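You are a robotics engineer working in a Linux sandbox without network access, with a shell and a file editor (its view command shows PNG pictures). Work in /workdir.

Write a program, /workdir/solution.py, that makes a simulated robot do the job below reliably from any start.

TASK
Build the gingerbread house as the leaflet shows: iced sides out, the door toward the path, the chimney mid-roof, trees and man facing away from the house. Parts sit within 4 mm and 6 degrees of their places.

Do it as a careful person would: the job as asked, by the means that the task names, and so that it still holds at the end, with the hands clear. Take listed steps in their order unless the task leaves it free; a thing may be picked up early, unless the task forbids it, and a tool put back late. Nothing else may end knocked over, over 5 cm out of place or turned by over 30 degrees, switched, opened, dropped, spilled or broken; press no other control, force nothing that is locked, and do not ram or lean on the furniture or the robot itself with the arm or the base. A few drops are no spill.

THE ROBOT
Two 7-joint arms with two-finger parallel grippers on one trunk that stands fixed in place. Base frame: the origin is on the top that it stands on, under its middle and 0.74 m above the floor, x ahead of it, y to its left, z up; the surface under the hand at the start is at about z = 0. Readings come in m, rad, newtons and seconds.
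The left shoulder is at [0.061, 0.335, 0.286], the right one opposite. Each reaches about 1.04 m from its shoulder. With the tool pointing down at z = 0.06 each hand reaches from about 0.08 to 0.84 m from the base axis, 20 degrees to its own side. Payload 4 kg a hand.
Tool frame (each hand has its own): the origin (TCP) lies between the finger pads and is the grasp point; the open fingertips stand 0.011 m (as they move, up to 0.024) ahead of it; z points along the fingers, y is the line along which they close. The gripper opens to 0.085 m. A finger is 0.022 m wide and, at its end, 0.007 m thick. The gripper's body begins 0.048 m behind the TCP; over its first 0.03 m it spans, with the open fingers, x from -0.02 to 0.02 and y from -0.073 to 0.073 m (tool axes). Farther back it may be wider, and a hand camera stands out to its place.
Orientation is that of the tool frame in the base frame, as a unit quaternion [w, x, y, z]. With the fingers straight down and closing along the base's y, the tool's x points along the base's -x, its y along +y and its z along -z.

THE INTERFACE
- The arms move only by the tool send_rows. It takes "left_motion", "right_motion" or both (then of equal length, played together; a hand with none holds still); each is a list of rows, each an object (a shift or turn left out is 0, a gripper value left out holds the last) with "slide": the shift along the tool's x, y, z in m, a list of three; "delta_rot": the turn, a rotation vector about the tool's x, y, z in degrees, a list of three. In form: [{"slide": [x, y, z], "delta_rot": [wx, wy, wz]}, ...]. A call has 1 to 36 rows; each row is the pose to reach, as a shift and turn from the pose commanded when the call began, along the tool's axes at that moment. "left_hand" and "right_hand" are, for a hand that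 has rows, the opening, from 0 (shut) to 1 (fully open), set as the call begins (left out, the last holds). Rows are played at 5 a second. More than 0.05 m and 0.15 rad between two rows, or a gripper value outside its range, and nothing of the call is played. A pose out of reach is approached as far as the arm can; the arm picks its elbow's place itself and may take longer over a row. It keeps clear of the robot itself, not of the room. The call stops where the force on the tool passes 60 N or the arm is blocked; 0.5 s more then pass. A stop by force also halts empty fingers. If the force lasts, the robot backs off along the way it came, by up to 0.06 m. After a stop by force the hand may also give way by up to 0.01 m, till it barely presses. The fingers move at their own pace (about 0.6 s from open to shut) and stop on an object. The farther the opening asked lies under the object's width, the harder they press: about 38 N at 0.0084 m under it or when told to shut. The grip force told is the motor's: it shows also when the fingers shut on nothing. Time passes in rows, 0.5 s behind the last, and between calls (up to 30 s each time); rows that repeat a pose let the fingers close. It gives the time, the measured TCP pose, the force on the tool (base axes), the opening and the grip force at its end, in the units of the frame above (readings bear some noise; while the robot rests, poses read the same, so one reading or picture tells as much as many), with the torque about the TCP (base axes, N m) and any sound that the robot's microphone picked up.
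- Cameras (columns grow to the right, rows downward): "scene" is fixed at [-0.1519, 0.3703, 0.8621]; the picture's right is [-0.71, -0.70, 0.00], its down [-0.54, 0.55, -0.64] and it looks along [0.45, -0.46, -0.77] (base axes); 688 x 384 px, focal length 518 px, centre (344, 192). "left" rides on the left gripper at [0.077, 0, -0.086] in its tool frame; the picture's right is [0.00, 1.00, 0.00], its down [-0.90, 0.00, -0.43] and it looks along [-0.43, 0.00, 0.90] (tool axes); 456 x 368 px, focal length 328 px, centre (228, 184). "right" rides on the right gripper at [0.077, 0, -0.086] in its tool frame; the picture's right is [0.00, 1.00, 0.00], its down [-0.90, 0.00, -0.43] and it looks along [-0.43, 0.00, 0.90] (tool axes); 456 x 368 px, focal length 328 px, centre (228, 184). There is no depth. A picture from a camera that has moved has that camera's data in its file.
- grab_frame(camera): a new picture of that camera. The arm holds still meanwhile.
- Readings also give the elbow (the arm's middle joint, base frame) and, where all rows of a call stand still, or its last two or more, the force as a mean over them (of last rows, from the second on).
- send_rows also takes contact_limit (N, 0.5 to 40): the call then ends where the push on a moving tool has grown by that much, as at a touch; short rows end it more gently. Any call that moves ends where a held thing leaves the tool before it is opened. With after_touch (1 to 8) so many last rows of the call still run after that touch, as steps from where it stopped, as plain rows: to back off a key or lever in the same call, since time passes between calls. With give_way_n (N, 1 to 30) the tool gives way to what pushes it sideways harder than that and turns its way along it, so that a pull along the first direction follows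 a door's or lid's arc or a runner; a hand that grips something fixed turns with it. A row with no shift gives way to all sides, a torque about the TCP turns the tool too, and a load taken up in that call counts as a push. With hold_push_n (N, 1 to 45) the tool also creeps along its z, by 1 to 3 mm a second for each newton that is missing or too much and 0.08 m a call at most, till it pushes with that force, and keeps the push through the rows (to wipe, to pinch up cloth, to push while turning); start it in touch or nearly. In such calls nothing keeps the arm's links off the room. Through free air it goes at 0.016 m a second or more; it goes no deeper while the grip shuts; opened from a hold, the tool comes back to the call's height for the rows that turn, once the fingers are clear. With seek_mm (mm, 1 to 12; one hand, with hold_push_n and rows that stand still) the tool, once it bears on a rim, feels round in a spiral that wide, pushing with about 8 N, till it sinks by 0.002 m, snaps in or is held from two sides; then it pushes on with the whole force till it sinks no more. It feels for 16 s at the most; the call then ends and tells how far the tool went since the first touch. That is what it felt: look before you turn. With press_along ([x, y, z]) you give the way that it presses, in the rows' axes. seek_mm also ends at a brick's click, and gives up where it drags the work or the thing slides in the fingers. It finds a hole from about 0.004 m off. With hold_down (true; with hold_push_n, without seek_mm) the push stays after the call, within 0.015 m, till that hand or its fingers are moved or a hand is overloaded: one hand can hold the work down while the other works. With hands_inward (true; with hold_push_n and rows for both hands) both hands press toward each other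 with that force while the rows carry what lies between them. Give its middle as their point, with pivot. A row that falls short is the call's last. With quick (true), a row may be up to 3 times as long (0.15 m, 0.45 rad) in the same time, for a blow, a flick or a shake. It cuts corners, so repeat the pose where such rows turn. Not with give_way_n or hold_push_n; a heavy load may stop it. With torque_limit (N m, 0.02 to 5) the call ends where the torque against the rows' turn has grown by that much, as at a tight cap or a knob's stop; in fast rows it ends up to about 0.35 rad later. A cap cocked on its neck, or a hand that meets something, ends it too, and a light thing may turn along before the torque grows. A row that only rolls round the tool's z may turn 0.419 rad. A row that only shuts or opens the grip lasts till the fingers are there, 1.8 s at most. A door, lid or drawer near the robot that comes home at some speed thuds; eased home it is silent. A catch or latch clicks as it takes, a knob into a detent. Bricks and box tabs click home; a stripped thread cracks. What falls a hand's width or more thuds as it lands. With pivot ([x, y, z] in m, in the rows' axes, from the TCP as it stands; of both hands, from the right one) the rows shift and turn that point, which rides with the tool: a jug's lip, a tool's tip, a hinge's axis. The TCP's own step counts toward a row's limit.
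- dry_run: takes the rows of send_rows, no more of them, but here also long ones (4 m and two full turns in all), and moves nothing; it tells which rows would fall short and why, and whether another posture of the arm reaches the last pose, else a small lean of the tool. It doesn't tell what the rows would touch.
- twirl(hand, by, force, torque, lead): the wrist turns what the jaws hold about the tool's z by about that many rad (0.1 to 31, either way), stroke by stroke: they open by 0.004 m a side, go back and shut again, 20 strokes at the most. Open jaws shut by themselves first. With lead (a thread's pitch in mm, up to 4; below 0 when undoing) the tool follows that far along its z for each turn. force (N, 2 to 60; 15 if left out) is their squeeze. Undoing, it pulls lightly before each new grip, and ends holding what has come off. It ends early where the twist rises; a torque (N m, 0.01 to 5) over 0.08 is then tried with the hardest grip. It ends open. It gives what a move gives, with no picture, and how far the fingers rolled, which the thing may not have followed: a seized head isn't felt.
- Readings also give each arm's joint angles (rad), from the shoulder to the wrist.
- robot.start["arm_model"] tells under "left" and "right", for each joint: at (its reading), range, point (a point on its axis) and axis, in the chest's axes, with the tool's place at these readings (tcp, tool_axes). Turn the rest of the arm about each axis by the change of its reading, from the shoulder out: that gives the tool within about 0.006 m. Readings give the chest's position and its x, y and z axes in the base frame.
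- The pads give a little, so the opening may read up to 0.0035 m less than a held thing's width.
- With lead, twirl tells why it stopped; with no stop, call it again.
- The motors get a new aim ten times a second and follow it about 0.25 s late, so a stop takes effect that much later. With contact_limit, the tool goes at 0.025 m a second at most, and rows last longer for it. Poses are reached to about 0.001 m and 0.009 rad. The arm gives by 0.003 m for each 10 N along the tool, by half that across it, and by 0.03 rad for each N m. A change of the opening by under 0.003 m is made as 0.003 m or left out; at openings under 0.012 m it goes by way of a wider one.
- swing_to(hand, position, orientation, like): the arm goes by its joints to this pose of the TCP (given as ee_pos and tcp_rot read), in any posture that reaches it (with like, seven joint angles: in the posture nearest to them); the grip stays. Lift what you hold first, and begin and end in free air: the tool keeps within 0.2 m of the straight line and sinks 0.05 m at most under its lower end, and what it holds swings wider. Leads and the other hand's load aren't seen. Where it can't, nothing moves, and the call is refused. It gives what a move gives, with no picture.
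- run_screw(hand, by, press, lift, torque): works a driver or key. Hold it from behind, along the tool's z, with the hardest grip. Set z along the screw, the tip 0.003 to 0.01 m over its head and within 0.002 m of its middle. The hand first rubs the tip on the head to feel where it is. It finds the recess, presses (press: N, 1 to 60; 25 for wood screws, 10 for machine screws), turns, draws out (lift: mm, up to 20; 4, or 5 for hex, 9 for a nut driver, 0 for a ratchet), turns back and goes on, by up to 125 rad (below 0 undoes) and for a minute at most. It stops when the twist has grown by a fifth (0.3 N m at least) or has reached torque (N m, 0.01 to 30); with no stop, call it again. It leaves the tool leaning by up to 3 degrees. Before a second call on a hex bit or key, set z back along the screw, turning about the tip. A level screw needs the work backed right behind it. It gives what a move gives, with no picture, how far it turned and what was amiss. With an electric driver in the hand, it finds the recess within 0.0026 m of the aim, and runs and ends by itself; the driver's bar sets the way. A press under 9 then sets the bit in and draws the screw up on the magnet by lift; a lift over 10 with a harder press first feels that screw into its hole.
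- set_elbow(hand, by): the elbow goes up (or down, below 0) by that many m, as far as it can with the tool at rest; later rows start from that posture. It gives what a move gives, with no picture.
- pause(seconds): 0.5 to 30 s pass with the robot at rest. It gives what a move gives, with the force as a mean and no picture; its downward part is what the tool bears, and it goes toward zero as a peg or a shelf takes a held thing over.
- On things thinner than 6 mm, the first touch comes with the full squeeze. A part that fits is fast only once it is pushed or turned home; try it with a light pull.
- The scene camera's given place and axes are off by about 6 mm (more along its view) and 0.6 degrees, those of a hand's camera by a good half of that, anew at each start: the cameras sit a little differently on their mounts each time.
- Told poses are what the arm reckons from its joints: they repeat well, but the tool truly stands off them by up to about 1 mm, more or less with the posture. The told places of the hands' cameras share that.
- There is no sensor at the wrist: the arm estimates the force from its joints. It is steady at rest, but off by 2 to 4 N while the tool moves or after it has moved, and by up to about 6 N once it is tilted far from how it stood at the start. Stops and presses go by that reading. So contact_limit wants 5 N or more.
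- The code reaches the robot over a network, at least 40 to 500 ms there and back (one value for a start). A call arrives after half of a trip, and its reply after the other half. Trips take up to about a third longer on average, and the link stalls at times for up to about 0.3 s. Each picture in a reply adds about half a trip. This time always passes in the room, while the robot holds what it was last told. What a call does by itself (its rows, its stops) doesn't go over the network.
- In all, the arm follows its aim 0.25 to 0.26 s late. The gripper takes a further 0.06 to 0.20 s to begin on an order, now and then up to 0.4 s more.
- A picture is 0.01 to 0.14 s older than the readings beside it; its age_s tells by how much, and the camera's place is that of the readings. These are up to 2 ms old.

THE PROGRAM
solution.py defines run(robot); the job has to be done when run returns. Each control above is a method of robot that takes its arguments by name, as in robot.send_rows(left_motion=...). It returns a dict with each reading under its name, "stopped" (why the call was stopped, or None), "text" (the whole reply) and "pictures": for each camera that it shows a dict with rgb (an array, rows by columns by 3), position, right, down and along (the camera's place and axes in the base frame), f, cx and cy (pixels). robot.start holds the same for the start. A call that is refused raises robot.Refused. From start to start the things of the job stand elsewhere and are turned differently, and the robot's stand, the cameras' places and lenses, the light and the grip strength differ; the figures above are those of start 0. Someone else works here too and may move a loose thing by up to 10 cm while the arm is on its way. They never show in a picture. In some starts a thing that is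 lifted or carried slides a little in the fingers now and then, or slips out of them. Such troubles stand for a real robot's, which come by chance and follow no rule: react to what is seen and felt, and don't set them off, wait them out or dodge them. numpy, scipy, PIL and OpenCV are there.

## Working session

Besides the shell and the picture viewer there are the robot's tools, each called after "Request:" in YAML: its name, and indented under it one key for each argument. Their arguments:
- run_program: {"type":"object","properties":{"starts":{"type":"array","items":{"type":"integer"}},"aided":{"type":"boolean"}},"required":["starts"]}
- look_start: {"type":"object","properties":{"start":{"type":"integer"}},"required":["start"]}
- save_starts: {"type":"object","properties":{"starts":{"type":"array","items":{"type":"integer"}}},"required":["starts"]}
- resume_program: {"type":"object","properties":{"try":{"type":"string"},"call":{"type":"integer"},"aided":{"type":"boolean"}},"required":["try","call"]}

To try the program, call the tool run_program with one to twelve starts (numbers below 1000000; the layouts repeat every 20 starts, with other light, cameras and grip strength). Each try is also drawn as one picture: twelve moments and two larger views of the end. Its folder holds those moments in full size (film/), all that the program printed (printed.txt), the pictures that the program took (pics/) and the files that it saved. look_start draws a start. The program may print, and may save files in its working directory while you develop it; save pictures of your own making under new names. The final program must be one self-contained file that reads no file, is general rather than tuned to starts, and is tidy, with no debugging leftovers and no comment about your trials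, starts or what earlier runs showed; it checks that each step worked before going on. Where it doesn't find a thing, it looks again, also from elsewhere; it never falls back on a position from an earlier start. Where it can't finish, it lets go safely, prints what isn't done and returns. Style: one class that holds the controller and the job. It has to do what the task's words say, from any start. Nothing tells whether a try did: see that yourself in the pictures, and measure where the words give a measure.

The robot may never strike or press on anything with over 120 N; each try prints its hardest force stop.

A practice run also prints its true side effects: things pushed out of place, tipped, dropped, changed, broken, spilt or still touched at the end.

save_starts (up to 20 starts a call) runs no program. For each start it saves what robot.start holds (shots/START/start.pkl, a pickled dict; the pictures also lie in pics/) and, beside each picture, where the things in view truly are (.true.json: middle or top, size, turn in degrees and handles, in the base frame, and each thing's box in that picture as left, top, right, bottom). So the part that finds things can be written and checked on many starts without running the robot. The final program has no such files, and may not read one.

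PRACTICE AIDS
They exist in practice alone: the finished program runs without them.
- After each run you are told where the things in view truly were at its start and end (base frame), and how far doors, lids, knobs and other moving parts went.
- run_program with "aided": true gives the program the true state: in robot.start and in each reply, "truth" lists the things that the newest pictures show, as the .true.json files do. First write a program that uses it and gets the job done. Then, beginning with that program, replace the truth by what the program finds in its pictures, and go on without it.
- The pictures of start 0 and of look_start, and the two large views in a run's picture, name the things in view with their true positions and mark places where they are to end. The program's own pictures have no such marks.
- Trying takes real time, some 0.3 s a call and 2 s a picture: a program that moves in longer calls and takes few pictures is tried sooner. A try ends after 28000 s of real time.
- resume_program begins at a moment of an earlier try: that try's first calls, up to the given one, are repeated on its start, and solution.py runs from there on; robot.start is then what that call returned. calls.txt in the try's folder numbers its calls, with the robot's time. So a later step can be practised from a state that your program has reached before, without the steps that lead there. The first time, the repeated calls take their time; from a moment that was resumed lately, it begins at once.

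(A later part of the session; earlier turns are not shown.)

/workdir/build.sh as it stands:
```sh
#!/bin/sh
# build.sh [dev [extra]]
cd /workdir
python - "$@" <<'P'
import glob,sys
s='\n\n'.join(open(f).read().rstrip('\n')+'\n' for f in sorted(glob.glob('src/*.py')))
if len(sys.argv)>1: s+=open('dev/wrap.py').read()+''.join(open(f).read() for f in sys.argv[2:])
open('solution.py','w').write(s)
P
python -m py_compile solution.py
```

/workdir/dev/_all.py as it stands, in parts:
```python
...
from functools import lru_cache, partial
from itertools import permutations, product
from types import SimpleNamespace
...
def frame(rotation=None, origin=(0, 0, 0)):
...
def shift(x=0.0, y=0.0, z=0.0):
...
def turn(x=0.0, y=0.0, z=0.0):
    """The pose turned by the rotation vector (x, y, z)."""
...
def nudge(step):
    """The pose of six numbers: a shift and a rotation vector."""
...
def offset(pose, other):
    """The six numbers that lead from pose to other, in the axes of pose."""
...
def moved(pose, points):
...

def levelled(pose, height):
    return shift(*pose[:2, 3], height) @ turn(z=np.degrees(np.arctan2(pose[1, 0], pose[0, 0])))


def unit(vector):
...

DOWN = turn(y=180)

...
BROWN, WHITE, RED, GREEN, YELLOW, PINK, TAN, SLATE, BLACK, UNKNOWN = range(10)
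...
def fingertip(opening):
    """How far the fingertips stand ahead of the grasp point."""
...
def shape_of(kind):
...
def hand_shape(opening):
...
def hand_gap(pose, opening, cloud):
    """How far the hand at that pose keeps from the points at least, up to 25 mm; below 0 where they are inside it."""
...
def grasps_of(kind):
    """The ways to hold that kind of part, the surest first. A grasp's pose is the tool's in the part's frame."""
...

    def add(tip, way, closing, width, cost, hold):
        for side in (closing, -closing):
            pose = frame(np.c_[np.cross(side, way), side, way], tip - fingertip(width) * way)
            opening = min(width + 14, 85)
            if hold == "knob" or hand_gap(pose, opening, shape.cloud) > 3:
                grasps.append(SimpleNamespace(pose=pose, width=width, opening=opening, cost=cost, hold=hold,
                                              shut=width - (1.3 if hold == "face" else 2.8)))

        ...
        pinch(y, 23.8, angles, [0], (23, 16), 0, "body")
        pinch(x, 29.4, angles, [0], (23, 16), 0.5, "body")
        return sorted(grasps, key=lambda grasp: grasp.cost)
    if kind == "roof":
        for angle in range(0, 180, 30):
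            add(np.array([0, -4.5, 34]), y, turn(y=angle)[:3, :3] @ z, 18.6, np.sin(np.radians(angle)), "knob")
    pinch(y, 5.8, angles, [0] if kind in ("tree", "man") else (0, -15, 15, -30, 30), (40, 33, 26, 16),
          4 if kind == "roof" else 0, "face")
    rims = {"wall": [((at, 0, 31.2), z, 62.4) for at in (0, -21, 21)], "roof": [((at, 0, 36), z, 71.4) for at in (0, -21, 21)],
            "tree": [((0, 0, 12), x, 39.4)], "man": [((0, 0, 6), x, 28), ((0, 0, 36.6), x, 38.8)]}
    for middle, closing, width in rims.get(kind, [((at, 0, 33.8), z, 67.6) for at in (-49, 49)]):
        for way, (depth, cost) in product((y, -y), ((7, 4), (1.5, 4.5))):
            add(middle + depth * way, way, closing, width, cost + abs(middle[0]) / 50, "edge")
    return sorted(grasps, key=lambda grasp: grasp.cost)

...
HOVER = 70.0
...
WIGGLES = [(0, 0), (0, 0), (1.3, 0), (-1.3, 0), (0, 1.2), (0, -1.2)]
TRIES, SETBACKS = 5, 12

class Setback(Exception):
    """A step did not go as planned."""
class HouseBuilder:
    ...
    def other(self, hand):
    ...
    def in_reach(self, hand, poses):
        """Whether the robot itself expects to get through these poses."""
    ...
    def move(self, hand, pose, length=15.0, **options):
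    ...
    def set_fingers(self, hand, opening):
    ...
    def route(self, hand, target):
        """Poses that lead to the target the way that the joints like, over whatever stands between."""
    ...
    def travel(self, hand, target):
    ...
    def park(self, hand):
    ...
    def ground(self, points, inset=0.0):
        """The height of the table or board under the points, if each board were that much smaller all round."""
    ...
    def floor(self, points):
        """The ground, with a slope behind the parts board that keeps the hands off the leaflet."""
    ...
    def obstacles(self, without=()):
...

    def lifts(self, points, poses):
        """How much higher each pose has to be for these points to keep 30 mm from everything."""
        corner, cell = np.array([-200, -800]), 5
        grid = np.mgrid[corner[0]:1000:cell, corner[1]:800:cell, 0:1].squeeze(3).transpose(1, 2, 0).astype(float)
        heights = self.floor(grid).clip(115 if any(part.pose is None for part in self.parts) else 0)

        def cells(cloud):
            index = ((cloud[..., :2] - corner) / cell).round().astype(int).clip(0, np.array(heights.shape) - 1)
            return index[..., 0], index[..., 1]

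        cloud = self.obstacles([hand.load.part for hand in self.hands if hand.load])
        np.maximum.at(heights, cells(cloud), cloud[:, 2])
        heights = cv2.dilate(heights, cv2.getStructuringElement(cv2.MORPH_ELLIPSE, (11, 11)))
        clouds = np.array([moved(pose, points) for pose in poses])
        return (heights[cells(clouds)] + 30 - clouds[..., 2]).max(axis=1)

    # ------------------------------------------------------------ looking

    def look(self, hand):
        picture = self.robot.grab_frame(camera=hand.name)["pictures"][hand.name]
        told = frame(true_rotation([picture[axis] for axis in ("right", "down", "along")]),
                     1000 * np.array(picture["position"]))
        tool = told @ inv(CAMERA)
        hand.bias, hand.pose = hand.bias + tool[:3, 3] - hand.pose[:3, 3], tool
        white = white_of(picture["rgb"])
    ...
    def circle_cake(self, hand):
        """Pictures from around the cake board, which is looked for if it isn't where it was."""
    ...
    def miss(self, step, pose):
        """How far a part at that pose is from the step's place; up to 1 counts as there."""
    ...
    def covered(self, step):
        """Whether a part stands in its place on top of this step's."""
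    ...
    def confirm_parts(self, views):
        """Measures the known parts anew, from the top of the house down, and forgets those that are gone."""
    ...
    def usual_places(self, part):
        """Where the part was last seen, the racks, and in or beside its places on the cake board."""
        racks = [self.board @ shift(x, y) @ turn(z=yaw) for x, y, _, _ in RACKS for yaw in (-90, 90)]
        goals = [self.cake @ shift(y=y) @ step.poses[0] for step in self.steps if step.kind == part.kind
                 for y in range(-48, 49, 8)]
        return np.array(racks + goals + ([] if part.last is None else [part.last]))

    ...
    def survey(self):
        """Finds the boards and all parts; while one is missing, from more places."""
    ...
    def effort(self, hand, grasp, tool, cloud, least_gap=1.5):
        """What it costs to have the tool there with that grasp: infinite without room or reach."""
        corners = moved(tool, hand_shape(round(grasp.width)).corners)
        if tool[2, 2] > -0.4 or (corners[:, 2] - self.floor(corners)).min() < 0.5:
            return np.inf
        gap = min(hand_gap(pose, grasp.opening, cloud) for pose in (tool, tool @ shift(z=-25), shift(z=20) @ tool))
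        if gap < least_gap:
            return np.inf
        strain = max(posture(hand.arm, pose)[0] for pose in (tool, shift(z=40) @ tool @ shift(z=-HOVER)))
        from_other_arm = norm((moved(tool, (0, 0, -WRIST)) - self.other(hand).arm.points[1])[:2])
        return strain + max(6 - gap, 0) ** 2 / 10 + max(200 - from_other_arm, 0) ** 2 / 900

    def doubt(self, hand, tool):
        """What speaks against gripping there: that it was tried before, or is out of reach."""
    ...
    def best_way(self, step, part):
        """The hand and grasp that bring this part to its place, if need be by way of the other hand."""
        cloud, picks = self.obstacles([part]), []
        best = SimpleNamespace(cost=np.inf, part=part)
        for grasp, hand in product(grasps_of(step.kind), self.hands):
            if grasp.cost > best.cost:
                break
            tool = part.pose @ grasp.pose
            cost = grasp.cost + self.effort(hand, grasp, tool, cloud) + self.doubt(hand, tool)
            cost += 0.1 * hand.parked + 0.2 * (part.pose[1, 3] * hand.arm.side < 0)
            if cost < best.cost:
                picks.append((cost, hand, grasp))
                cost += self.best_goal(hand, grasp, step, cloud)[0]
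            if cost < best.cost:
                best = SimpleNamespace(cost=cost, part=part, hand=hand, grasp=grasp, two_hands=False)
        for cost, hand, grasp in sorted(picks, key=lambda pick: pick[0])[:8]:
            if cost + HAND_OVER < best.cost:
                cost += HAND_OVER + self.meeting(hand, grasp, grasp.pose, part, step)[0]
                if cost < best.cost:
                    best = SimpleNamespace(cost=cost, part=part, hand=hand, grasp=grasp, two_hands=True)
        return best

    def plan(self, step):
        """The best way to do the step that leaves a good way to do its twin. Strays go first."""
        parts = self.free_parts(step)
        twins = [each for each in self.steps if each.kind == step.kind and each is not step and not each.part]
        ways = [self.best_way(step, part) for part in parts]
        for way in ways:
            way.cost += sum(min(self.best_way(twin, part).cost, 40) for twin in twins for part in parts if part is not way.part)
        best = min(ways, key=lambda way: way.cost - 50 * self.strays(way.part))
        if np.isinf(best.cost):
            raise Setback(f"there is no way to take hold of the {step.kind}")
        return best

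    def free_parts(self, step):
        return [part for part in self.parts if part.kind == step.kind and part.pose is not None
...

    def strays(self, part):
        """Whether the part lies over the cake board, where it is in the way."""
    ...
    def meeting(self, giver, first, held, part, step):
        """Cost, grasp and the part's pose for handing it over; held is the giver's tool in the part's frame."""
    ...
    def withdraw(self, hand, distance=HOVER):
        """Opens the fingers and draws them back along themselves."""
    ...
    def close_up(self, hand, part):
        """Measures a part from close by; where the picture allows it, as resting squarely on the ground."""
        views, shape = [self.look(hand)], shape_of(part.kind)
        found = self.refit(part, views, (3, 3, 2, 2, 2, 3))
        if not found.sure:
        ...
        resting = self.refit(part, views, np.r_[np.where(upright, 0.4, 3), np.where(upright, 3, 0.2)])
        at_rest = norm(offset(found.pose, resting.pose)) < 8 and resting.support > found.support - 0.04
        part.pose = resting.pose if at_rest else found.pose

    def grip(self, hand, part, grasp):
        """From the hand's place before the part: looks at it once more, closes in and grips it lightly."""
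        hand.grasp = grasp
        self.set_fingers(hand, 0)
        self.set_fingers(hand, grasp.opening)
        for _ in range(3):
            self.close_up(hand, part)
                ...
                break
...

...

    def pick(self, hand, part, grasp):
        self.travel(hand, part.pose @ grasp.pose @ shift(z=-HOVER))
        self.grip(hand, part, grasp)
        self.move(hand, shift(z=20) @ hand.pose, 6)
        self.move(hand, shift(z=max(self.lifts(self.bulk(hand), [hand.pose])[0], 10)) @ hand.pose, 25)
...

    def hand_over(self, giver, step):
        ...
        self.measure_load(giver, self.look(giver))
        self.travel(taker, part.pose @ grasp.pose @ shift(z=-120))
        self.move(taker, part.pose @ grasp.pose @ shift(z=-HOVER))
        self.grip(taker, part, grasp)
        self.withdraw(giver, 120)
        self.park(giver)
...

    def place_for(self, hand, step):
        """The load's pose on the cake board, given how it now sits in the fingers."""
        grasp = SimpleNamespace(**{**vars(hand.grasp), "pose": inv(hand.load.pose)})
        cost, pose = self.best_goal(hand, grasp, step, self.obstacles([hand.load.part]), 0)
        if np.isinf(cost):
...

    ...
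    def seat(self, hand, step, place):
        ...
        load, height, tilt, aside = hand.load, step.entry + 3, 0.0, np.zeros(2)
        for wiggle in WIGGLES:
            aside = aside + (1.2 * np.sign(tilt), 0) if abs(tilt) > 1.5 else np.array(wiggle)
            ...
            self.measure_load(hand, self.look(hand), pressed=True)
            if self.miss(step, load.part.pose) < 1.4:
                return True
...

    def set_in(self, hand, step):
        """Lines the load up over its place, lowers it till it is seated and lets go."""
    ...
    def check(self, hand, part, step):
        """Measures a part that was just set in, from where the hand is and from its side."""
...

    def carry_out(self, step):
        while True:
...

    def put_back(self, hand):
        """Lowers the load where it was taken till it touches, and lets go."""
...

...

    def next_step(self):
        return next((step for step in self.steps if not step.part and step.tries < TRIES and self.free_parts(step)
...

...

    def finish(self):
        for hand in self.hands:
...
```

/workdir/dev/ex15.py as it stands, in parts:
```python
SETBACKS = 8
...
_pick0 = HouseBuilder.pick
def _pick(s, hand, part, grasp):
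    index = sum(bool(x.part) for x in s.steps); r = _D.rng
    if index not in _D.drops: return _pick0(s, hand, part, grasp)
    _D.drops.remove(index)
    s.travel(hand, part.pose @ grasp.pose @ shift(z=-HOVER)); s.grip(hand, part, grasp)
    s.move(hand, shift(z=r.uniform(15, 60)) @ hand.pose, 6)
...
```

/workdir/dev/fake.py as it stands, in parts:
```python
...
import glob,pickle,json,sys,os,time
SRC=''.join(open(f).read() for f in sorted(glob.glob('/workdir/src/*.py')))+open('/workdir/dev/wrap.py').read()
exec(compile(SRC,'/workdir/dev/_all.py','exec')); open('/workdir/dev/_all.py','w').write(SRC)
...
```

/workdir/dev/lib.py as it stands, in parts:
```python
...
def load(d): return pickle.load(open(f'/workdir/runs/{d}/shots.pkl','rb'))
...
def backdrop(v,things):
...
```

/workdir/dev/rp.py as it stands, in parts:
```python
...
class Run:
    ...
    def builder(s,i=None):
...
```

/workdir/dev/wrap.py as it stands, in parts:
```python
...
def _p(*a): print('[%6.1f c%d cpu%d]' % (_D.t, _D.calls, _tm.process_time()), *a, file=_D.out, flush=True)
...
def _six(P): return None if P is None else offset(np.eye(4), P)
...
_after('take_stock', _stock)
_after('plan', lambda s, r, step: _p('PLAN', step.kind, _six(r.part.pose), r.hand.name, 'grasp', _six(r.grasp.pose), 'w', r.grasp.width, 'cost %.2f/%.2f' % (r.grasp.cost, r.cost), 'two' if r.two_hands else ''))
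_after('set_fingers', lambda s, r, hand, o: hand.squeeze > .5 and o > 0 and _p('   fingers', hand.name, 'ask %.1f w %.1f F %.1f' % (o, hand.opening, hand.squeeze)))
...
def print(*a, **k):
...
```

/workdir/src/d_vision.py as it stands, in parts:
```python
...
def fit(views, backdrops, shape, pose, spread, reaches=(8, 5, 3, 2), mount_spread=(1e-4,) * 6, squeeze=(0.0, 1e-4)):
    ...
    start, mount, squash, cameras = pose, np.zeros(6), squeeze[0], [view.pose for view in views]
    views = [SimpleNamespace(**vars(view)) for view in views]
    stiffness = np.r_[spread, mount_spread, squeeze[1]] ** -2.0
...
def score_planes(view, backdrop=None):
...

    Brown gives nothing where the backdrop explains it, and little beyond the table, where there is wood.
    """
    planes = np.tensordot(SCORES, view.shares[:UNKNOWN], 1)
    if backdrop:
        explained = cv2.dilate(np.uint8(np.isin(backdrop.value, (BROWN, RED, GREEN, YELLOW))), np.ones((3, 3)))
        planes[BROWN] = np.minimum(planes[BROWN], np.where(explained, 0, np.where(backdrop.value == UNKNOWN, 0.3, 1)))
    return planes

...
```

```bash
cd /workdir && cat > /tmp/e5.py <<'E'
from dev.ed import *
# duplicates
sub(D,'''    Brown gives nothing where the backdrop explains it, and little beyond the table, where there is wood.
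''','''    A part's colours give nothing where the backdrop explains them, and little beyond the table, where there is wood.
''')
sub(D,'''        explained = cv2.dilate(np.uint8(np.isin(backdrop.value, (BROWN, RED, GREEN, YELLOW))), np.ones((3, 3)))
        planes[BROWN] = np.minimum(planes[BROWN], np.where(explained, 0, np.where(backdrop.value == UNKNOWN, 0.3, 1)))
''','''        baked = [BROWN, RED, GREEN, YELLOW]
        explained = cv2.dilate(np.uint8(np.isin(backdrop.value, baked)), np.ones((3, 3)))
        planes[baked] = np.minimum(planes[baked], np.where(explained, 0, np.where(backdrop.value == UNKNOWN, 0.3, 3)))
''')
sub(F,'for step in self.steps if step.kind == part.kind\n','for step in self.steps if step.kind == part.kind and not step.part\n')
# grasps
sub(E,'def add(tip, way, closing, width, cost, hold):','def add(tip, way, closing, width, cost, hold, spare=14):')
sub(E,'opening = min(width + 14, 85)','opening = min(width + spare, 85)')
sub(E,'''if hold == "knob" or hand_gap''','''if hold in ("knob", "edge") or hand_gap''')
cut(E,'    rims = {"wall"',None,'''    rims = {"wall": [((at, 0, 31.2), z, 62.4) for at in (0, -21, 21, -44, 44)],
            "roof": [((at, 0, 36), z, 71.4) for at in (0, -21, 21, -46, 46)],
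            "tree": [((0, 0, 12), x, 39.4), ((0, 0, 34), x, 31.2), ((0, 0, 32.6), z, 65.3)],
            "man": [((0, 0, 6), x, 28), ((0, 0, 36.6), x, 38.8), ((0, 0, 30), z, 60)]}
    for middle, closing, width in rims.get(kind, [((at, 0, 33.8), z, 67.6) for at in (-49, 49)]):
        for way, (depth, cost), spare in product((y, -y), ((7, 4), (1.5, 4.5), (-0.3, 6.5)), (14, 7)):
            add(middle + depth * way, way, closing, width, cost + abs(middle[0]) / 50 + (spare < 14), "edge", spare)
    return sorted(grasps, key=lambda grasp: grasp.cost)


def grasps_on(part):
    """The grasps of its kind and, if it lies askew, those by its edges with the hand upright as well."""
    grasps = list(grasps_of(part.kind))
    for grasp in grasps_of(part.kind):
        down = -(part.pose @ grasp.pose)[2, :3]
        if grasp.hold == "edge" and 0.92 < down[2] < 0.997:
            tip, upright = shift(z=fingertip(grasp.width)), frame(Rotation.align_vectors(down, (0, 0, 1))[0].as_matrix())
            pose = grasp.pose @ tip @ upright @ shift(z=abs(down[1]) * grasp.width / 2) @ inv(tip)
            grasps.append(altered(grasp, pose=pose, cost=grasp.cost + 1))
    return sorted(grasps, key=lambda grasp: grasp.cost)
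''')
sub(A,'''DOWN = turn''','''def altered(record, **changes):
    return SimpleNamespace(**{**vars(record), **changes})


DOWN = turn''')
sub(D,'views = [SimpleNamespace(**vars(view)) for view in views]','views = [altered(view) for view in views]')
sub(F,'''        grasp = SimpleNamespace(**{**vars(hand.grasp), "pose": inv(hand.load.pose)})
''','''        grasp = altered(hand.grasp, pose=inv(hand.load.pose))
''')
sub(F,'for grasp, hand in product(grasps_of(step.kind), self.hands):','for grasp, hand in product(grasps_on(part), self.hands):')
sub(F,'''        gap = min(hand_gap(pose, grasp.opening, cloud) for pose in (tool, tool @ shift(z=-25), shift(z=20) @ tool))
''','''        passing = (tool, tool @ shift(z=-25), tool @ shift(z=-HOVER), shift(z=20) @ tool)
        gap = min(hand_gap(tool, grasp.width, cloud), *(hand_gap(pose, grasp.opening, cloud) for pose in passing))
''')
# relief
cut(F,'    def lifts(','    # ------------------------------------------------------------ looking','''    def lifts(self, points, poses, margin=30, without=()):
        """How much higher each pose has to be for these points to keep that margin from everything."""
        corner, cell = np.array([-200, -800]), 5
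        grid = np.mgrid[corner[0]:1000:cell, corner[1]:800:cell, 0:1].squeeze(3).transpose(1, 2, 0).astype(float)
        heights = self.floor(grid).clip(115 if margin and any(part.pose is None for part in self.parts) else 0)

        def cells(cloud):
            index = ((cloud[..., :2] - corner) / cell).round().astype(int).clip(0, np.array(heights.shape) - 1)
            return index[..., 0], index[..., 1]

        cloud = self.obstacles([*without, *(hand.load.part for hand in self.hands if hand.load)])
        np.maximum.at(heights, cells(cloud), cloud[:, 2])
        heights = cv2.dilate(heights, cv2.getStructuringElement(cv2.MORPH_ELLIPSE, (margin // 3 + 1,) * 2))
        clouds = np.array([moved(pose, points) for pose in poses])
        return (heights[cells(clouds)] + margin - clouds[..., 2]).max(axis=1)

''')
# planning
sub(F,'''        best = SimpleNamespace(cost=np.inf, part=part)
''','''        best = SimpleNamespace(cost=np.inf, step=step, part=part, push=None)
''')
sub(F,'best = SimpleNamespace(cost=cost, part=part, hand=hand, grasp=grasp, two_hands=False)','best = altered(best, cost=cost, hand=hand, grasp=grasp, two_hands=False)')
sub(F,'best = SimpleNamespace(cost=cost, part=part, hand=hand, grasp=grasp, two_hands=True)','best = altered(best, cost=cost, hand=hand, grasp=grasp, two_hands=True)')
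cut(F,'    def plan(','    def free_parts(','''    def pushes(self, part):
        """Hand, grasp and shift of the straight pushes with shut fingers that the part has room for, the shortest first."""
        shape, cloud, pose = shape_of(part.kind), self.obstacles([part]), part.pose
        points, core = moved(pose, shape.cloud), 0.85 * shape.cloud + 0.15 * shape.middle
        for length, angle in product((15, 30, 45, 60), range(0, 360, 30)):
            axes = shift(*moved(pose, shape.middle)[:2]) @ turn(z=heading(pose) + angle)
            shifts = [shift(*axes[:3, 0] * done) for done in range(0, length + 6, 5)]
            lifts = self.lifts(core, [each @ pose for each in shifts[:-1]], 0, [part])
            if lifts.max() > max(lifts[0], 0) + 4 or not self.ground(moved(axes, (length, 0, 0)), 10):
                continue
            along, across, up = moved(inv(axes), points).T
            edge = along[np.abs(across) < 9].min()
            tip = axes @ shift(edge - 17, 0, up[(np.abs(across) < 9) & (along < edge + 4)].min() + 2)
            options = []
            for hand, spin in product(self.hands, range(0, 360, 90)):
                tool = tip @ turn(z=spin) @ DOWN @ shift(z=-fingertip(0))
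                fist = SimpleNamespace(pose=inv(pose) @ tool, width=0, opening=0)
                if hand_gap(tool, 0, points) > 1:
                    cost = max(self.effort(hand, fist, each @ tool, cloud) for each in shifts[::2])
                    options.append((cost + self.doubt(hand, tool), hand, fist, shifts[-1]))
            cost, *push = min(options, key=lambda option: option[0], default=[np.inf])
            if cost < 20:
                yield push

    def way_to_free(self, step, part):
        """A push after which a part that cannot be gripped now can be."""
        pose = part.pose
        for hand, fist, push in self.pushes(part):
            part.pose = push @ pose
            way, part.pose = self.best_way(step, part), pose
            if np.isfinite(way.cost):
                return altered(way, hand=hand, grasp=fist, push=push)
        return None

    def plan(self, step):
        """The best way to do the step that leaves a good way to do its twin, or None. Strays go first."""
        parts = self.free_parts(step)
        twins = [each for each in self.steps if each.kind == step.kind and each is not step and not each.part]
        ways = [self.best_way(step, part) for part in parts]
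        for way in ways:
            way.cost += sum(min(self.best_way(twin, part).cost, 40) for twin in twins for part in parts if part is not way.part)
        best = min(ways, key=lambda way: way.cost - 50 * self.strays(way.part))
        return best if np.isfinite(best.cost) else next(filter(None, (self.way_to_free(step, part) for part in parts)), None)

''')
sub(A,'''def levelled(pose, height):
    return shift(*pose[:2, 3], height) @ turn(z=np.degrees(np.arctan2(pose[1, 0], pose[0, 0])))
''','''def heading(pose):
    return np.degrees(np.arctan2(pose[1, 0], pose[0, 0]))


def levelled(pose, height):
    return shift(*pose[:2, 3], height) @ turn(z=heading(pose))
''')
# handling
sub(F,'''        views, shape = [self.look(hand)], shape_of(part.kind)
''','''        views, shape, before = [self.look(hand)], shape_of(part.kind), part.pose
''')
sub(F,'''        at_rest = norm(offset(found.pose, resting.pose)) < 8 and resting.support > found.support - 0.04
''','''        at_rest = (norm(offset(found.pose, resting.pose)) < 8 and resting.support > found.support - 0.04
                   and norm((before - resting.pose)[2, :3]) < 0.055)
''')
sub(F,'''    def grip(self, hand, part, grasp):
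        """From the hand's place before the part: looks at it once more, closes in and grips it lightly."""
        hand.grasp = grasp
        self.set_fingers(hand, 0)
        self.set_fingers(hand, grasp.opening)
''','''    def approach(self, hand, part, grasp, distance=HOVER):
        """Opens the fingers for the grasp, starting from shut, and brings them that far before the part."""
        hand.grasp = grasp
        self.set_fingers(hand, 0)
        self.set_fingers(hand, grasp.opening)
        self.travel(hand, part.pose @ grasp.pose @ shift(z=-distance))

    def shove(self, hand, part, push):
        """From the hand's place above: sets the shut fingers down beside the part and pushes it along."""
        if self.move(hand, part.pose @ hand.grasp.pose, 5, contact_limit=7):
            self.move(hand, push @ hand.pose, 3, contact_limit=6)
            self.move(hand, shift(*-4 * unit(push[:3, 3])) @ hand.pose)
        self.withdraw(hand)
        part.last, part.pose = push @ part.pose, None

    def grip(self, hand, part):
        """From the hand's place before the part: looks at it once more, closes in and grips it lightly."""
        grasp = hand.grasp
''')
sub(F,'''    def pick(self, hand, part, grasp):
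        self.travel(hand, part.pose @ grasp.pose @ shift(z=-HOVER))
        self.grip(hand, part, grasp)
''','''    def pick(self, hand, part):
        self.grip(hand, part)
''')
sub(F,'''        self.travel(taker, part.pose @ grasp.pose @ shift(z=-120))
        self.move(taker, part.pose @ grasp.pose @ shift(z=-HOVER))
        self.grip(taker, part, grasp)
''','''        self.approach(taker, part, grasp, 120)
        self.move(taker, part.pose @ grasp.pose @ shift(z=-HOVER))
        self.grip(taker, part)
''')
sub(F,'for wiggle in WIGGLES:','for wiggle, allowed in zip(WIGGLES, np.linspace(0.75, 1.4, len(WIGGLES))):')
sub(F,'if self.miss(step, load.part.pose) < 1.4:','if self.miss(step, load.part.pose) < allowed:')
cut(F,'    def carry_out(','    def put_back(','''    def carry_out(self, way):
        hand, part, step = way.hand, way.part, way.step
        step.tries += 1
        self.doubts.append((hand, part.pose @ way.grasp.pose, 1))
        self.approach(hand, part, way.grasp)
        if way.push is not None:
            self.shove(hand, part, way.push)
            raise Setback(f"the {part.kind} had to be pushed to where it can be gripped")
        self.pick(hand, part)
        if way.two_hands:
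            self.hand_over(hand, step)
            hand = self.other(hand)
        self.set_in(hand, step)
        self.check(hand, part, step)

''')
cut(F,'    def next_step(','    def finish(','''    def due(self, step):
        return (not step.part and step.tries < TRIES and self.free_parts(step) and not self.covered(step)
                and all(each.part for each in self.steps[:step.rests_on]))

    def next_way(self):
        """The way to do the first step that can be done now, with the hand that isn't needed parked."""
        for step in filter(self.due, self.steps):
            while way := self.plan(step):
                hand, tool = way.hand, way.part.pose @ way.grasp.pose
                self.park(self.other(hand))
                if self.doubt(hand, tool) >= 20 or self.in_reach(hand, self.route(hand, tool @ shift(z=-HOVER)) + [tool]):
                    return way
                self.doubts.append((hand, tool, 20))
        return None

    def build(self):
        known = inspected = False
        setbacks = 0
        while setbacks < SETBACKS:
            try:
                for hand in self.hands:
                    if hand.load:
                        self.put_back(hand)
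                if not known:
                    self.survey()
                way = self.next_way()
                if way:
                    inspected = False
                    self.carry_out(way)
                    known = all(step.part for step in takewhile(lambda step: step is not way.step, self.steps))
                elif inspected:
                    break
                else:
                    inspected = True
                    self.confirm_parts(self.circle_cake(min(self.hands, key=lambda hand: hand.parked)))
                    known = all(step.part for step in self.steps)
            except (Setback, self.robot.Refused) as reason:
                print(f"Looking again: {reason}.")
                setbacks, known = setbacks + 1, False
        self.finish()

''')
sub(A,'import permutations, product','import permutations, product, takewhile')
sub(F,'TRIES, SETBACKS = 5, 12','TRIES, SETBACKS = 7, 16')
W='dev/wrap.py'
sub(W,"lambda s, r, step: _p('PLAN', step.kind, _six(r.part.pose), r.hand.name, 'grasp', _six(r.grasp.pose), 'w', r.grasp.width, 'cost %.2f/%.2f' % (r.grasp.cost, r.cost), 'two' if r.two_hands else ''))","lambda s, r, step: _p('PLAN', step.kind, _six(r.part.pose), r.hand.name, 'grasp', _six(r.grasp.pose), 'w', r.grasp.width, 'cost %.2f' % r.cost, 'two' if r.two_hands else '', '' if r.push is None else 'PUSH %s' % r.push[:3, 3]) if r else _p('PLAN none', step.kind))")
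X='dev/ex15.py'
sub(X,'def _pick(s, hand, part, grasp):','def _pick(s, hand, part):')
sub(X,'_pick0(s, hand, part, grasp)','_pick0(s, hand, part)')
sub(X,'    s.travel(hand, part.pose @ grasp.pose @ shift(z=-HOVER)); s.grip(hand, part, grasp)','    s.grip(hand, part); grasp = hand.grasp')
E
./py /tmp/e5.py; cat > /tmp/w.py <<'E'
from dev.rp import *
np.set_printoptions(precision=1,suppress=True)
for run,i,kind,pose in (('019_start101',124,'man',[220.3,-148.9,26.2,72.4,-96.7,-93.9]),('019_start101',47,'wall',None),('019_start106',70,'window gable',None),('019_start105',84,'door gable',None),('019_start105',150,'door gable',None),('019_start105',14,'wall',None)):
    b=Run(run).builder(i)
    if pose: next(p for p in b.parts if p.kind==kind).pose=nudge(np.array(pose))
    step=next(s for s in b.steps if s.kind==kind and not s.part); t0=time.time(); r=b.plan(step)
    print(run,i,kind,'%.1f s'%(time.time()-t0), r and (six(r.part.pose),r.hand.name,six(r.grasp.pose),r.grasp.width,r.grasp.opening,round(r.cost,1),r.two_hands,None if r.push is None else r.push[:3,3]))
E
./py /tmp/w.py
```

```text
019_start101 124 man 7.5 s (array([ 220.3, -148.9,   26.2,   72.4,  -96.7,  -93.9]), 'left', array([ 27.2,  27.6,  44. ,  63.4,  51.6, -39.3]), 0, 0, np.float64(14.9), True, array([17.1, 10.3,  0. ]))
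019_start101 47 wall 11.0 s (array([278.4, 218.1,  25.8, -69.1,  71.5, -70.7]), 'right', array([-71.7, -23.2,  30.8, -68.8,  68.5,  69.9]), 0, 0, np.float64(14.3), True, array([ -1.4, -35. ,   0. ]))
019_start106 70 window gable 7.0 s (array([379.4, 105.1,  23.7,  62.8, -72.5, -61.9]), 'right', array([-68.3,  25.6,  49.9,  62.7, -73.6,  62.3]), 0, 0, np.float64(14.9), True, array([  0.3, -20. ,   0. ]))
019_start105 84 door gable 2.2 s (array([362.2, 198.7,  18.5, -41.2,  42.4, -83.8]), 'left', array([ -74.4,  -22.7,   66.3, -126.6,    0.1,   -0.3]), 0, 0, np.float64(14.9), True, array([ -0.4, -20. ,   0. ]))
019_start105 150 door gable 3.8 s (array([362.9, 199.5,  18.5, -41.3,  42.7, -83.8]), 'right', array([ 74.2, -22.9,  66.3, -94.8,  95.1,  47.8]), 0, 0, np.float64(17.1), True, array([ 0.4, 20. ,  0. ]))
019_start105 14 wall 0.9 s (array([301.4, 196. ,  12. ,   0. ,  -0. , -91.3]), 'right', array([  0. ,   0. ,  53.9,   0. , 180. ,   0. ]), 5.8, 19.8, np.float64(0.6), False, None)
```

```bash
cd /workdir && cat > dev/why.py <<'E'
from dev.rp import *
np.set_printoptions(precision=1,suppress=True,linewidth=200)
def why(b,kind,lim=-1):
    step=next(s for s in b.steps if s.kind==kind and not s.part)
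    for part in b.free_parts(step):
        print(kind,six(part.pose)); cloud=b.obstacles([part]); seen=set()
        for g in grasps_on(part):
            tool=part.pose@g.pose; key=(tuple(g.pose[:3,3].round()),tuple(g.pose[:3,2].round(2)),g.opening)
            if tool[2,2]>-0.4: continue
            c=moved(tool,hand_shape(round(g.width)).corners); fl=(c[:,2]-b.floor(c)).min()
            gaps=[hand_gap(p,g.opening,cloud) for p in (tool,tool@shift(z=-25),tool@shift(z=-70),shift(z=20)@tool)]+[hand_gap(tool,g.width,cloud)]
            if min(gaps)>lim and fl>lim and key not in seen:
                seen.add(key); eff=[round(float(b.effort(h,g,tool,cloud)),1) for h in b.hands]
                print('  ',g.hold,six(g.pose),'w',g.width,g.opening,'floor %.1f'%fl,'gaps',np.round(gaps,1),'eff',eff, [round(float(b.meeting(h,g,g.pose,part,step)[0]),1) for h,e in zip(b.hands,eff) if e<99])
E
cat > /tmp/w.py <<'E'
from dev.why import *
for run,i,kind,pose,lim in (('019_start101',124,'man',[220.3,-148.9,26.2,72.4,-96.7,-93.9],-1),('019_start106',70,'window gable',None,-1),('019_start105',84,'door gable',None,-4)):
    b=Run(run).builder(i)
    if pose: next(p for p in b.parts if p.kind==kind).pose=nudge(np.array(pose))
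    why(b,kind,lim)
E
./py /tmp/w.py
```

```text
man [ 220.3 -148.9   26.2   72.4  -96.7  -93.9]
   edge [ -5.3  17.6   2.4  50.6  68.2 -62.6] w 28 42 floor 8.0 gaps [ 1.  17.6 25.  14.6 -0.6] eff [inf, inf] []
   edge [-3.5 11.1 27.6 79.  11.7 11.7] w 60 74 floor 2.1 gaps [ 2. 16. 25. 13.  0.] eff [inf, inf] []
   edge [  0.   24.1   6.   69.3  69.3 -69.3] w 28 42 floor 5.8 gaps [-0.2 21.4 25.  16.9  0. ] eff [inf, inf] []
   edge [ 0. 19. 30. 90.  0.  0.] w 60 74 floor -0.5 gaps [ 6.1 18.8 25.  17.7  3.3] eff [inf, inf] []
   edge [ -5.3  17.6   2.4  50.6  68.2 -62.6] w 28 35 floor 8.0 gaps [ 0.1 17.5 25.  14.1 -0.6] eff [inf, inf] []
   edge [-3.5 11.1 27.6 79.  11.7 11.7] w 60 67 floor 2.1 gaps [ 0.  14.6 25.  11.7  0. ] eff [inf, inf] []
   edge [  0.   24.1   6.   69.3  69.3 -69.3] w 28 35 floor 5.8 gaps [-0.4 20.8 25.  16.5  0. ] eff [inf, inf] []
   edge [ 0. 19. 30. 90.  0.  0.] w 60 67 floor -0.5 gaps [ 4.4 18.5 25.  15.9  3.3] eff [inf, inf] []
   edge [ -5.3  19.4   2.4  50.6  68.2 -62.6] w 28 42 floor 9.7 gaps [ 2.7 18.4 25.  15.7  1.1] eff [inf, inf] []
   edge [-3.5 12.9 27.6 79.  11.7 11.7] w 60 74 floor 3.8 gaps [ 1.5 16.4 25.  13.9 -0.4] eff [inf, inf] []
   edge [ -5.3  19.4   2.4  50.6  68.2 -62.6] w 28 35 floor 9.7 gaps [ 1.8 19.3 25.  15.   1.1] eff [inf, inf] []
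   edge [-3.5 12.9 27.6 79.  11.7 11.7] w 60 67 floor 3.8 gaps [ 0.2 15.4 25.  12.9 -0.4] eff [inf, inf] []
window gable [379.4 105.1  23.7  62.8 -72.5 -61.9]
   edge [-49.   15.2  33.8  90.    0.    0. ] w 67.6 81.6 floor 0.8 gaps [-0.7 19.5 25.  15.5  1.9] eff [inf, inf] []
   edge [-46.4  14.8  33.9  90.1  -7.2  -7.2] w 67.6 81.6 floor 2.6 gaps [ 0.3 23.9 25.  18.9  2. ] eff [inf, inf] []
   edge [-49.   17.   33.8  90.    0.    0. ] w 67.6 81.6 floor 2.6 gaps [-0.  21.  25.  17.   2.1] eff [inf, inf] []
   edge [-46.4  14.8  33.9  90.1  -7.2  -7.2] w 67.6 74.6 floor 2.6 gaps [-0.9 21.2 25.  16.2  2. ] eff [inf, inf] []
   edge [-49.   17.   33.8  90.    0.    0. ] w 67.6 74.6 floor 2.6 gaps [-0.6 18.7 25.  14.8  2.1] eff [inf, inf] []
   edge [-46.4  16.6  33.9  90.1  -7.2  -7.2] w 67.6 81.6 floor 4.4 gaps [ 1.3 25.  25.  20.6  2. ] eff [inf, inf] []
   edge [-46.4  16.6  33.9  90.1  -7.2  -7.2] w 67.6 74.6 floor 4.4 gaps [ 0.2 23.  25.  18.   2. ] eff [inf, inf] []
door gable [362.2 198.7  18.5 -41.2  42.4 -83.8]
   edge [-49.   -9.7  33.8   0.  127.3 127.3] w 67.6 81.6 floor -3.5 gaps [ 2.6 14.3 25.  10.4 -3.2] eff [inf, inf] []
   edge [ 49.   -9.7  33.8   0.  127.3 127.3] w 67.6 81.6 floor -3.9 gaps [ 3.1 13.9 25.  10.3 -3.6] eff [inf, inf] []
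   edge [-49.  -15.2  33.8   0.  127.3 127.3] w 67.6 81.6 floor 1.0 gaps [ 2.8 18.8 25.  14.6 -3.2] eff [inf, inf] []
   edge [ 49.  -15.2  33.8   0.  127.3 127.3] w 67.6 81.6 floor 0.5 gaps [ 3.1 18.6 25.  14.7 -2.7] eff [inf, inf] []
   edge [-49.   -9.7  33.8   0.  127.3 127.3] w 67.6 74.6 floor -3.5 gaps [-0.9 13.9 25.   8.  -3.2] eff [inf, inf] []
   edge [ 49.   -9.7  33.8   0.  127.3 127.3] w 67.6 74.6 floor -3.9 gaps [-0.4 13.5 25.   7.8 -3.6] eff [inf, inf] []
   edge [-49.  -15.2  33.8   0.  127.3 127.3] w 67.6 74.6 floor 1.0 gaps [ 0.2 18.4 25.  13.1 -3.2] eff [inf, inf] []
   edge [ 49.  -15.2  33.8   0.  127.3 127.3] w 67.6 74.6 floor 0.5 gaps [ 0.  18.1 25.  13.  -2.7] eff [inf, inf] []
   edge [-49.  -17.   33.8   0.  127.3 127.3] w 67.6 81.6 floor 2.4 gaps [ 3.8 20.3 25.  15.5 -2.4] eff [inf, inf] []
   edge [ 49.  -17.   33.8   0.  127.3 127.3] w 67.6 81.6 floor 2.0 gaps [ 4.3 20.1 25.  15.8 -2.2] eff [inf, inf] []
   edge [-49.  -17.   33.8   0.  127.3 127.3] w 67.6 74.6 floor 2.4 gaps [ 0.3 19.9 25.  14.9 -2.4] eff [inf, inf] []
   edge [ 49.  -17.   33.8   0.  127.3 127.3] w 67.6 74.6 floor 2.0 gaps [ 0.8 19.7 25.  14.8 -2.2] eff [inf, inf] []
```

```bash
cd /workdir && cat > dev/ex17.py <<'E'

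SETBACKS = 7
E
./build.sh dev dev/ex17.py && python dev/fake.py 2>&1 | tail -3; ./lg 019_start101 'slipped'
```

```text
The gingerbread house is built.
[105.5 c42] >>> Looking again: the wall slipped out of the right hand.
[608.8 c298] >>> Looking again: the man slipped out of the left hand.
```

Request:
resume_program:
  try: "019_start101"
  call: 298
  aided: true

```text
start 101: the program ran to its end; ended at 1243 s after 255 calls; force stops 0; side effects: none; picture: runs/021_start101/film.png
truly, at the start (base frame, m): cake board middle [0.299, 0.028, 0.022], turned -93.0 degrees; gingerbread wall middle [0.22, 0.223, 0.044], turned -93.0 degrees; gingerbread wall middle [0.28, 0.219, 0.044], turned -93.0 degrees; gingerbread door gable middle [0.345, 0.22, 0.062], turned -93.0 degrees; gingerbread window gable middle [0.415, 0.216, 0.062], turned -93.0 degrees; gingerbread roof middle [0.282, -0.151, 0.023], turned 107.0 degrees; gingerbread roof middle [0.392, -0.168, 0.023], turned -93.0 degrees; gingerbread chimney middle [0.398, -0.294, 0.033], turned 57.0 degrees; gingerbread tree middle [0.216, -0.112, 0.045], turned -93.0 degrees; gingerbread man middle [0.212, -0.179, 0.042], turned -93.0 degrees; gingerbread tree middle [0.208, -0.247, 0.045], turned -93.0 degrees; leaflet middle [0.602, -0.139, 0.133], turned -92.0 degrees; yellow t-shirt middle [0.624, 0.186, 0.035], its own corners (two of the hem, then the upper outer ends) [[0.648, 0.126, 0.001], [0.601, 0.177, 0.001], [0.635, 0.292, 0.001], [0.663, 0.21, 0.001]], the middle of its top edge [0.645, 0.202, 0.077], 17% lying open; parts board middle [0.304, 0.028, 0.011], turned -93.0 degrees
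truly, at the end (base frame, m): cake board middle [0.299, 0.028, 0.022], turned -93.0 degrees; gingerbread wall middle [0.326, -0.011, 0.054], turned -4.0 degrees; gingerbread wall middle [0.31, 0.145, 0.025], turned -90.0 degrees; gingerbread door gable middle [0.345, 0.22, 0.062], turned -92.0 degrees; gingerbread window gable middle [0.415, 0.216, 0.062], turned -93.0 degrees; gingerbread roof middle [0.282, -0.151, 0.023], turned 107.0 degrees; gingerbread tree middle [0.252, 0.103, 0.055], turned -93.0 degrees; gingerbread man middle [0.122, -0.152, 0.003], turned 15.0 degrees
Looking again: the wall had to be pushed to where it can be gripped.
Looking again: the wall had to be pushed to where it can be gripped.
Looking again: the wall slipped out of the left hand.
Looking again: the wall had to be pushed to where it can be gripped.
Not in place: wall, door gable, window gable, roof, roof, chimney, man.
```

Request:
resume_program:
  try: "019_start105"
  call: 206
  aided: true

```text
start 105: the program ran to its end; ended at 1885 s after 531 calls; force stops 0; side effects: none; picture: runs/022_start105/film.png
truly, at the start (base frame, m): cake board middle [0.326, 0.006, 0.022], turned -91.0 degrees; gingerbread wall middle [0.24, 0.197, 0.044], turned -91.0 degrees; gingerbread wall middle [0.3, 0.196, 0.044], turned -91.0 degrees; gingerbread door gable middle [0.365, 0.2, 0.062], turned -91.0 degrees; gingerbread window gable middle [0.435, 0.198, 0.062], turned -91.0 degrees; gingerbread roof middle [0.326, -0.185, 0.023], turned -91.0 degrees; gingerbread roof middle [0.426, -0.187, 0.023], turned -91.0 degrees; gingerbread chimney middle [0.284, -0.305, 0.033], turned 61.0 degrees; gingerbread tree middle [0.248, -0.138, 0.045], turned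 -91.0 degrees; gingerbread man middle [0.247, -0.205, 0.042], turned -91.0 degrees; gingerbread tree middle [0.246, -0.273, 0.045], turned -91.0 degrees; leaflet middle [0.6, -0.175, 0.133], turned -90.0 degrees; parts board middle [0.331, 0.005, 0.011], turned -91.0 degrees; yellow t-shirt middle [0.624, 0.186, 0.035], its own corners (two of the hem, then the upper outer ends) [[0.648, 0.126, 0.001], [0.601, 0.177, 0.001], [0.635, 0.292, 0.001], [0.663, 0.21, 0.001]], the middle of its top edge [0.645, 0.202, 0.077], 17% lying open
truly, at the end (base frame, m): cake board middle [0.326, 0.005, 0.022], turned -91.0 degrees; gingerbread wall middle [0.357, 0.043, 0.054], turned 179.0 degrees; gingerbread wall middle [0.355, -0.033, 0.054], turned -1.0 degrees; gingerbread door gable middle [0.316, 0.006, 0.072], turned -91.0 degrees; gingerbread window gable middle [0.396, 0.005, 0.072], turned 89.0 degrees; gingerbread roof middle [0.357, 0.041, 0.107], turned 179.0 degrees; gingerbread roof middle [0.356, -0.03, 0.107], turned -1.0 degrees; gingerbread chimney middle [0.356, 0.005, 0.138], turned 89.0 degrees; gingerbread tree middle [0.273, -0.066, 0.055], turned -91.0 degrees; gingerbread man middle [0.244, -0.023, 0.052], turned -91.0 degrees; gingerbread tree middle [0.276, 0.079, 0.055], turned -91.0 degrees
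Looking again: the door gable had to be pushed to where it can be gripped.
Looking again: the door gable had to be pushed to where it can be gripped.
Looking again: the door gable slipped out of the right hand.
Looking again: the door gable slipped out of the right hand.
Looking again: the door gable slipped out of the right hand.
Looking again: the door gable slipped out of the right hand.
The gingerbread house is built.
```

Request:
resume_program:
  try: "019_start106"
  call: 157
  aided: true

```text
start 106: the program ran to its end; ended at 1155 s after 307 calls; force stops 0; side effects: none; picture: runs/023_start106/film.png
truly, at the start (base frame, m): cake board middle [0.319, 0.002, 0.022], turned -90.0 degrees; gingerbread wall middle [0.23, 0.192, 0.044], turned -90.0 degrees; gingerbread wall middle [0.29, 0.192, 0.044], turned -90.0 degrees; gingerbread door gable middle [0.355, 0.197, 0.062], turned -90.0 degrees; gingerbread window gable middle [0.425, 0.196, 0.062], turned -90.0 degrees; gingerbread roof middle [0.322, -0.188, 0.023], turned -90.0 degrees; gingerbread roof middle [0.422, -0.189, 0.023], turned -90.0 degrees; gingerbread chimney middle [0.438, -0.299, 0.033], turned 62.0 degrees; gingerbread tree middle [0.243, -0.143, 0.045], turned -90.0 degrees; gingerbread man middle [0.243, -0.21, 0.042], turned -90.0 degrees; gingerbread tree middle [0.242, -0.278, 0.045], turned -90.0 degrees; leaflet middle [0.595, -0.157, 0.133], turned -88.0 degrees; yellow t-shirt middle [0.624, 0.186, 0.035], its own corners (two of the hem, then the upper outer ends) [[0.648, 0.126, 0.001], [0.601, 0.177, 0.001], [0.635, 0.292, 0.001], [0.663, 0.21, 0.001]], the middle of its top edge [0.645, 0.202, 0.077], 17% lying open; parts board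 middle [0.324, 0.002, 0.011], turned -90.0 degrees
truly, at the end (base frame, m): cake board middle [0.319, -0.001, 0.022], turned -90.0 degrees; gingerbread wall middle [0.348, 0.037, 0.054], turned -179.0 degrees; gingerbread door gable middle [0.309, -0.002, 0.072], turned -89.0 degrees; gingerbread window gable middle [0.325, 0.104, 0.025], turned -87.0 degrees; gingerbread roof middle [0.322, -0.188, 0.023], turned -90.0 degrees; gingerbread roof middle [0.422, -0.189, 0.023], turned -90.0 degrees; gingerbread chimney middle [0.438, -0.299, 0.033], turned 62.0 degrees; gingerbread tree middle [0.267, 0.071, 0.055], turned -90.0 degrees; gingerbread man middle [0.237, -0.032, 0.052], turned -90.0 degrees; gingerbread tree middle [0.267, -0.072, 0.055], turned -90.0 degrees
Looking again: the window gable had to be pushed to where it can be gripped.
Looking again: the right hand did not get where it was sent.
Not in place: window gable, roof, roof, chimney.
```

Request:
resume_program:
  try: "019_start107"
  call: 251
  aided: true

```text
start 107: the program ran to its end; ended at 1090 s after 240 calls; force stops 0; side effects: none; picture: runs/024_start107/film.png
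truly, at the start (base frame, m): cake board middle [0.36, 0.042, 0.022], turned -6.0 degrees; gingerbread wall middle [0.228, 0.221, 0.044], turned -90.0 degrees; gingerbread wall middle [0.288, 0.221, 0.044], turned -90.0 degrees; gingerbread door gable middle [0.353, 0.227, 0.062], turned -90.0 degrees; gingerbread window gable middle [0.423, 0.227, 0.062], turned -90.0 degrees; gingerbread roof middle [0.325, -0.158, 0.023], turned -90.0 degrees; gingerbread roof middle [0.434, -0.184, 0.023], turned -92.0 degrees; gingerbread chimney middle [0.452, -0.291, 0.033], turned -177.0 degrees; gingerbread tree middle [0.245, -0.114, 0.045], turned -90.0 degrees; gingerbread man middle [0.246, -0.181, 0.042], turned -90.0 degrees; gingerbread tree middle [0.246, -0.249, 0.045], turned -90.0 degrees; leaflet middle [0.6, -0.175, 0.133], turned -90.0 degrees; yellow t-shirt middle [0.624, 0.186, 0.035], its own corners (two of the hem, then the upper outer ends) [[0.648, 0.126, 0.001], [0.601, 0.177, 0.001], [0.635, 0.292, 0.001], [0.663, 0.21, 0.001]], the middle of its top edge [0.645, 0.202, 0.077], 17% lying open; parts board middle [0.324, 0.032, 0.011], turned -90.0 degrees
truly, at the end (base frame, m): cake board middle [0.36, 0.042, 0.022], turned -6.0 degrees; gingerbread wall middle [0.402, 0.067, 0.054], turned 84.0 degrees; gingerbread wall middle [0.326, 0.075, 0.054], turned -97.0 degrees; gingerbread door gable middle [0.359, 0.032, 0.072], turned -6.0 degrees; gingerbread window gable middle [0.368, 0.111, 0.072], turned 174.0 degrees; gingerbread roof middle [0.332, -0.104, 0.029], turned -52.0 degrees; gingerbread roof middle [0.399, 0.067, 0.107], turned 83.0 degrees; gingerbread chimney middle [0.452, -0.291, 0.033], turned -177.0 degrees; gingerbread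 tree middle [0.283, -0.002, 0.055], turned -7.0 degrees; gingerbread man middle [0.381, -0.043, 0.052], turned -6.0 degrees
Not in place: wall, roof, chimney.
```

```bash
cd /workdir; echo 101; W=190 ./lg 021_start101 'PLAN|>>>|STOP|fingers|held|close|part (man|wall \[[23][0-9.]* [12])|part .* None' | cut -c1-180 | head -40
```

```text
101
[664.2 c32] part wall [278.3 218. 25.7 -69. 71.4 -70.8] ERR [-0.6 -1.2 0.2] yaw -92.3/-93.0 tilt 90
[664.2 c32] part man [113.5 -124. 0.5 87. 11.7 13.9] ERR [-0.1 -0.8 -1.2] yaw 16.4/15.0 tilt 90
[664.2 c32] PLAN wall [278.3 218. 25.7 -69. 71.4 -70.8] right grasp [-71.7 -23.3 30.9 -68.9 68.5 69.9] w 0 cost 14.24 two PUSH [-1.4 -35. 0.]
[714.8 c42] >>> Looking again: the wall had to be pushed to where it can be gripped.
[767.1 c70] part wall [277.4 193.5 25.8 -69.2 71.4 -69.9] ERR [-0.4 -1.4 0.2] yaw -91.7/-92.0 tilt 90
[767.1 c70] part man [113.4 -124.1 0.4 87. 11.7 14.] ERR [-0.1 -0.8 -1.2] yaw 16.5/15.0 tilt 90
[767.1 c70] PLAN wall [277.4 193.5 25.8 -69.2 71.4 -69.9] right grasp [-71.8 -23.1 30.8 -68.5 -68.4 -69.9] w 0 cost 15.55 two PUSH [-0.6 -20. 0.]
[808.1 c81] >>> Looking again: the wall had to be pushed to where it can be gripped.
[861.2 c109] part wall [277.5 183.9 25.8 -69.3 71. -69.3] ERR [-0.4 -1.6 0.2] yaw -91.1/-92.0 tilt 90
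[861.2 c109] part man [113.3 -123.9 0.4 86.7 11.7 14.1] ERR [-0.2 -0.6 -1.1] yaw 16.5/15.0 tilt 90
[861.2 c109] PLAN wall [277.5 183.9 25.8 -69.3 71. -69.3] left grasp [44. -16.6 31.2 -90. -0. -0.] w 62.4 cost 15.12 two 
[885.8 c114] close wall [277.1 184.3 25.6 -69.4 70.7 -70.2] ERR [-0.7 -1.4 0.2] yaw -91.4/-92.0 tilt 90
[891.5 c116] STOP stopped in row 3 (left hand): the held thing left the tool; the commanded pose is now the measured one [[-0.4, 1.5, -0.6]]
[891.5 c116] fingers left ask 59.6 w 61.9 F 3.1
[894.6 c119] held L38 wall [-0.3 0. -0.2 0. 0.1 0.] sup 0.04 0.19 w 60.1 ERR [-1.2 -1.5 120.3] yaw -91.5/-92.0 tilt 90
[894.6 c119] >>> Looking again: the wall slipped out of the left hand.
[945.7 c147] part wall [278.2 184.2 25.9 -71.1 71.8 -67.8] ERR [-0.7 -0.9 -0.7] yaw -90.2/-92.0 tilt 90
[945.7 c147] part man [113.4 -124. 0.5 86.8 11.2 14.6] ERR [-0.1 -0.8 -1.] yaw 16.6/15.0 tilt 90
[945.7 c147] PLAN none wall
[945.7 c147] PLAN none man
[1042.1 c181] part wall [278.2 184.2 26.1 -71.1 71.8 -67.6] ERR [-0.7 -0.9 -0.5] yaw -90.2/-92.0 tilt 90
[1042.1 c181] part man [113.5 -124.1 0.4 87. 11.1 14.2] ERR [-0.2 -0.8 -1.3] yaw 16.2/15.0 tilt 90
[1042.1 c181] PLAN wall [278.2 184.2 26.1 -71.1 71.8 -67.6] right grasp [-72. -22.7 30. -66.7 67.3 70.4] w 0 cost 16.04 two PUSH [-0.2 -50. 0.]
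[1090.5 c192] >>> Looking again: the wall had to be pushed to where it can be gripped.
[1142.7 c220] part wall [279.2 144.3 25.4 -71.2 71.3 -67.] ERR [0.4 -0.4 -1.2] yaw -89.5/-90.0 tilt 90
[1142.7 c220] part man [113.4 -123.9 0.6 86.7 11.1 14.7] ERR [-0.1 -0.7 -0.9] yaw 16.6/15.0 tilt 90
[1142.7 c220] PLAN none wall
[1142.7 c220] PLAN none man
[1229.5 c254] part wall [279.2 144.2 25.5 -71.5 71.2 -67.2] ERR [0.3 -0.5 -1.1] yaw -89.5/-90.0 tilt 90
[1229.5 c254] part man [113.4 -124. 0.5 86.8 11.1 15.] ERR [0. -0.7 -1.] yaw 16.8/15.0 tilt 90
[1229.5 c254] PLAN none wall
[1229.5 c254] PLAN none man
[1243.2 c255] >>> Not in place: wall, door gable, window gable, roof, roof, chimney, man.
```

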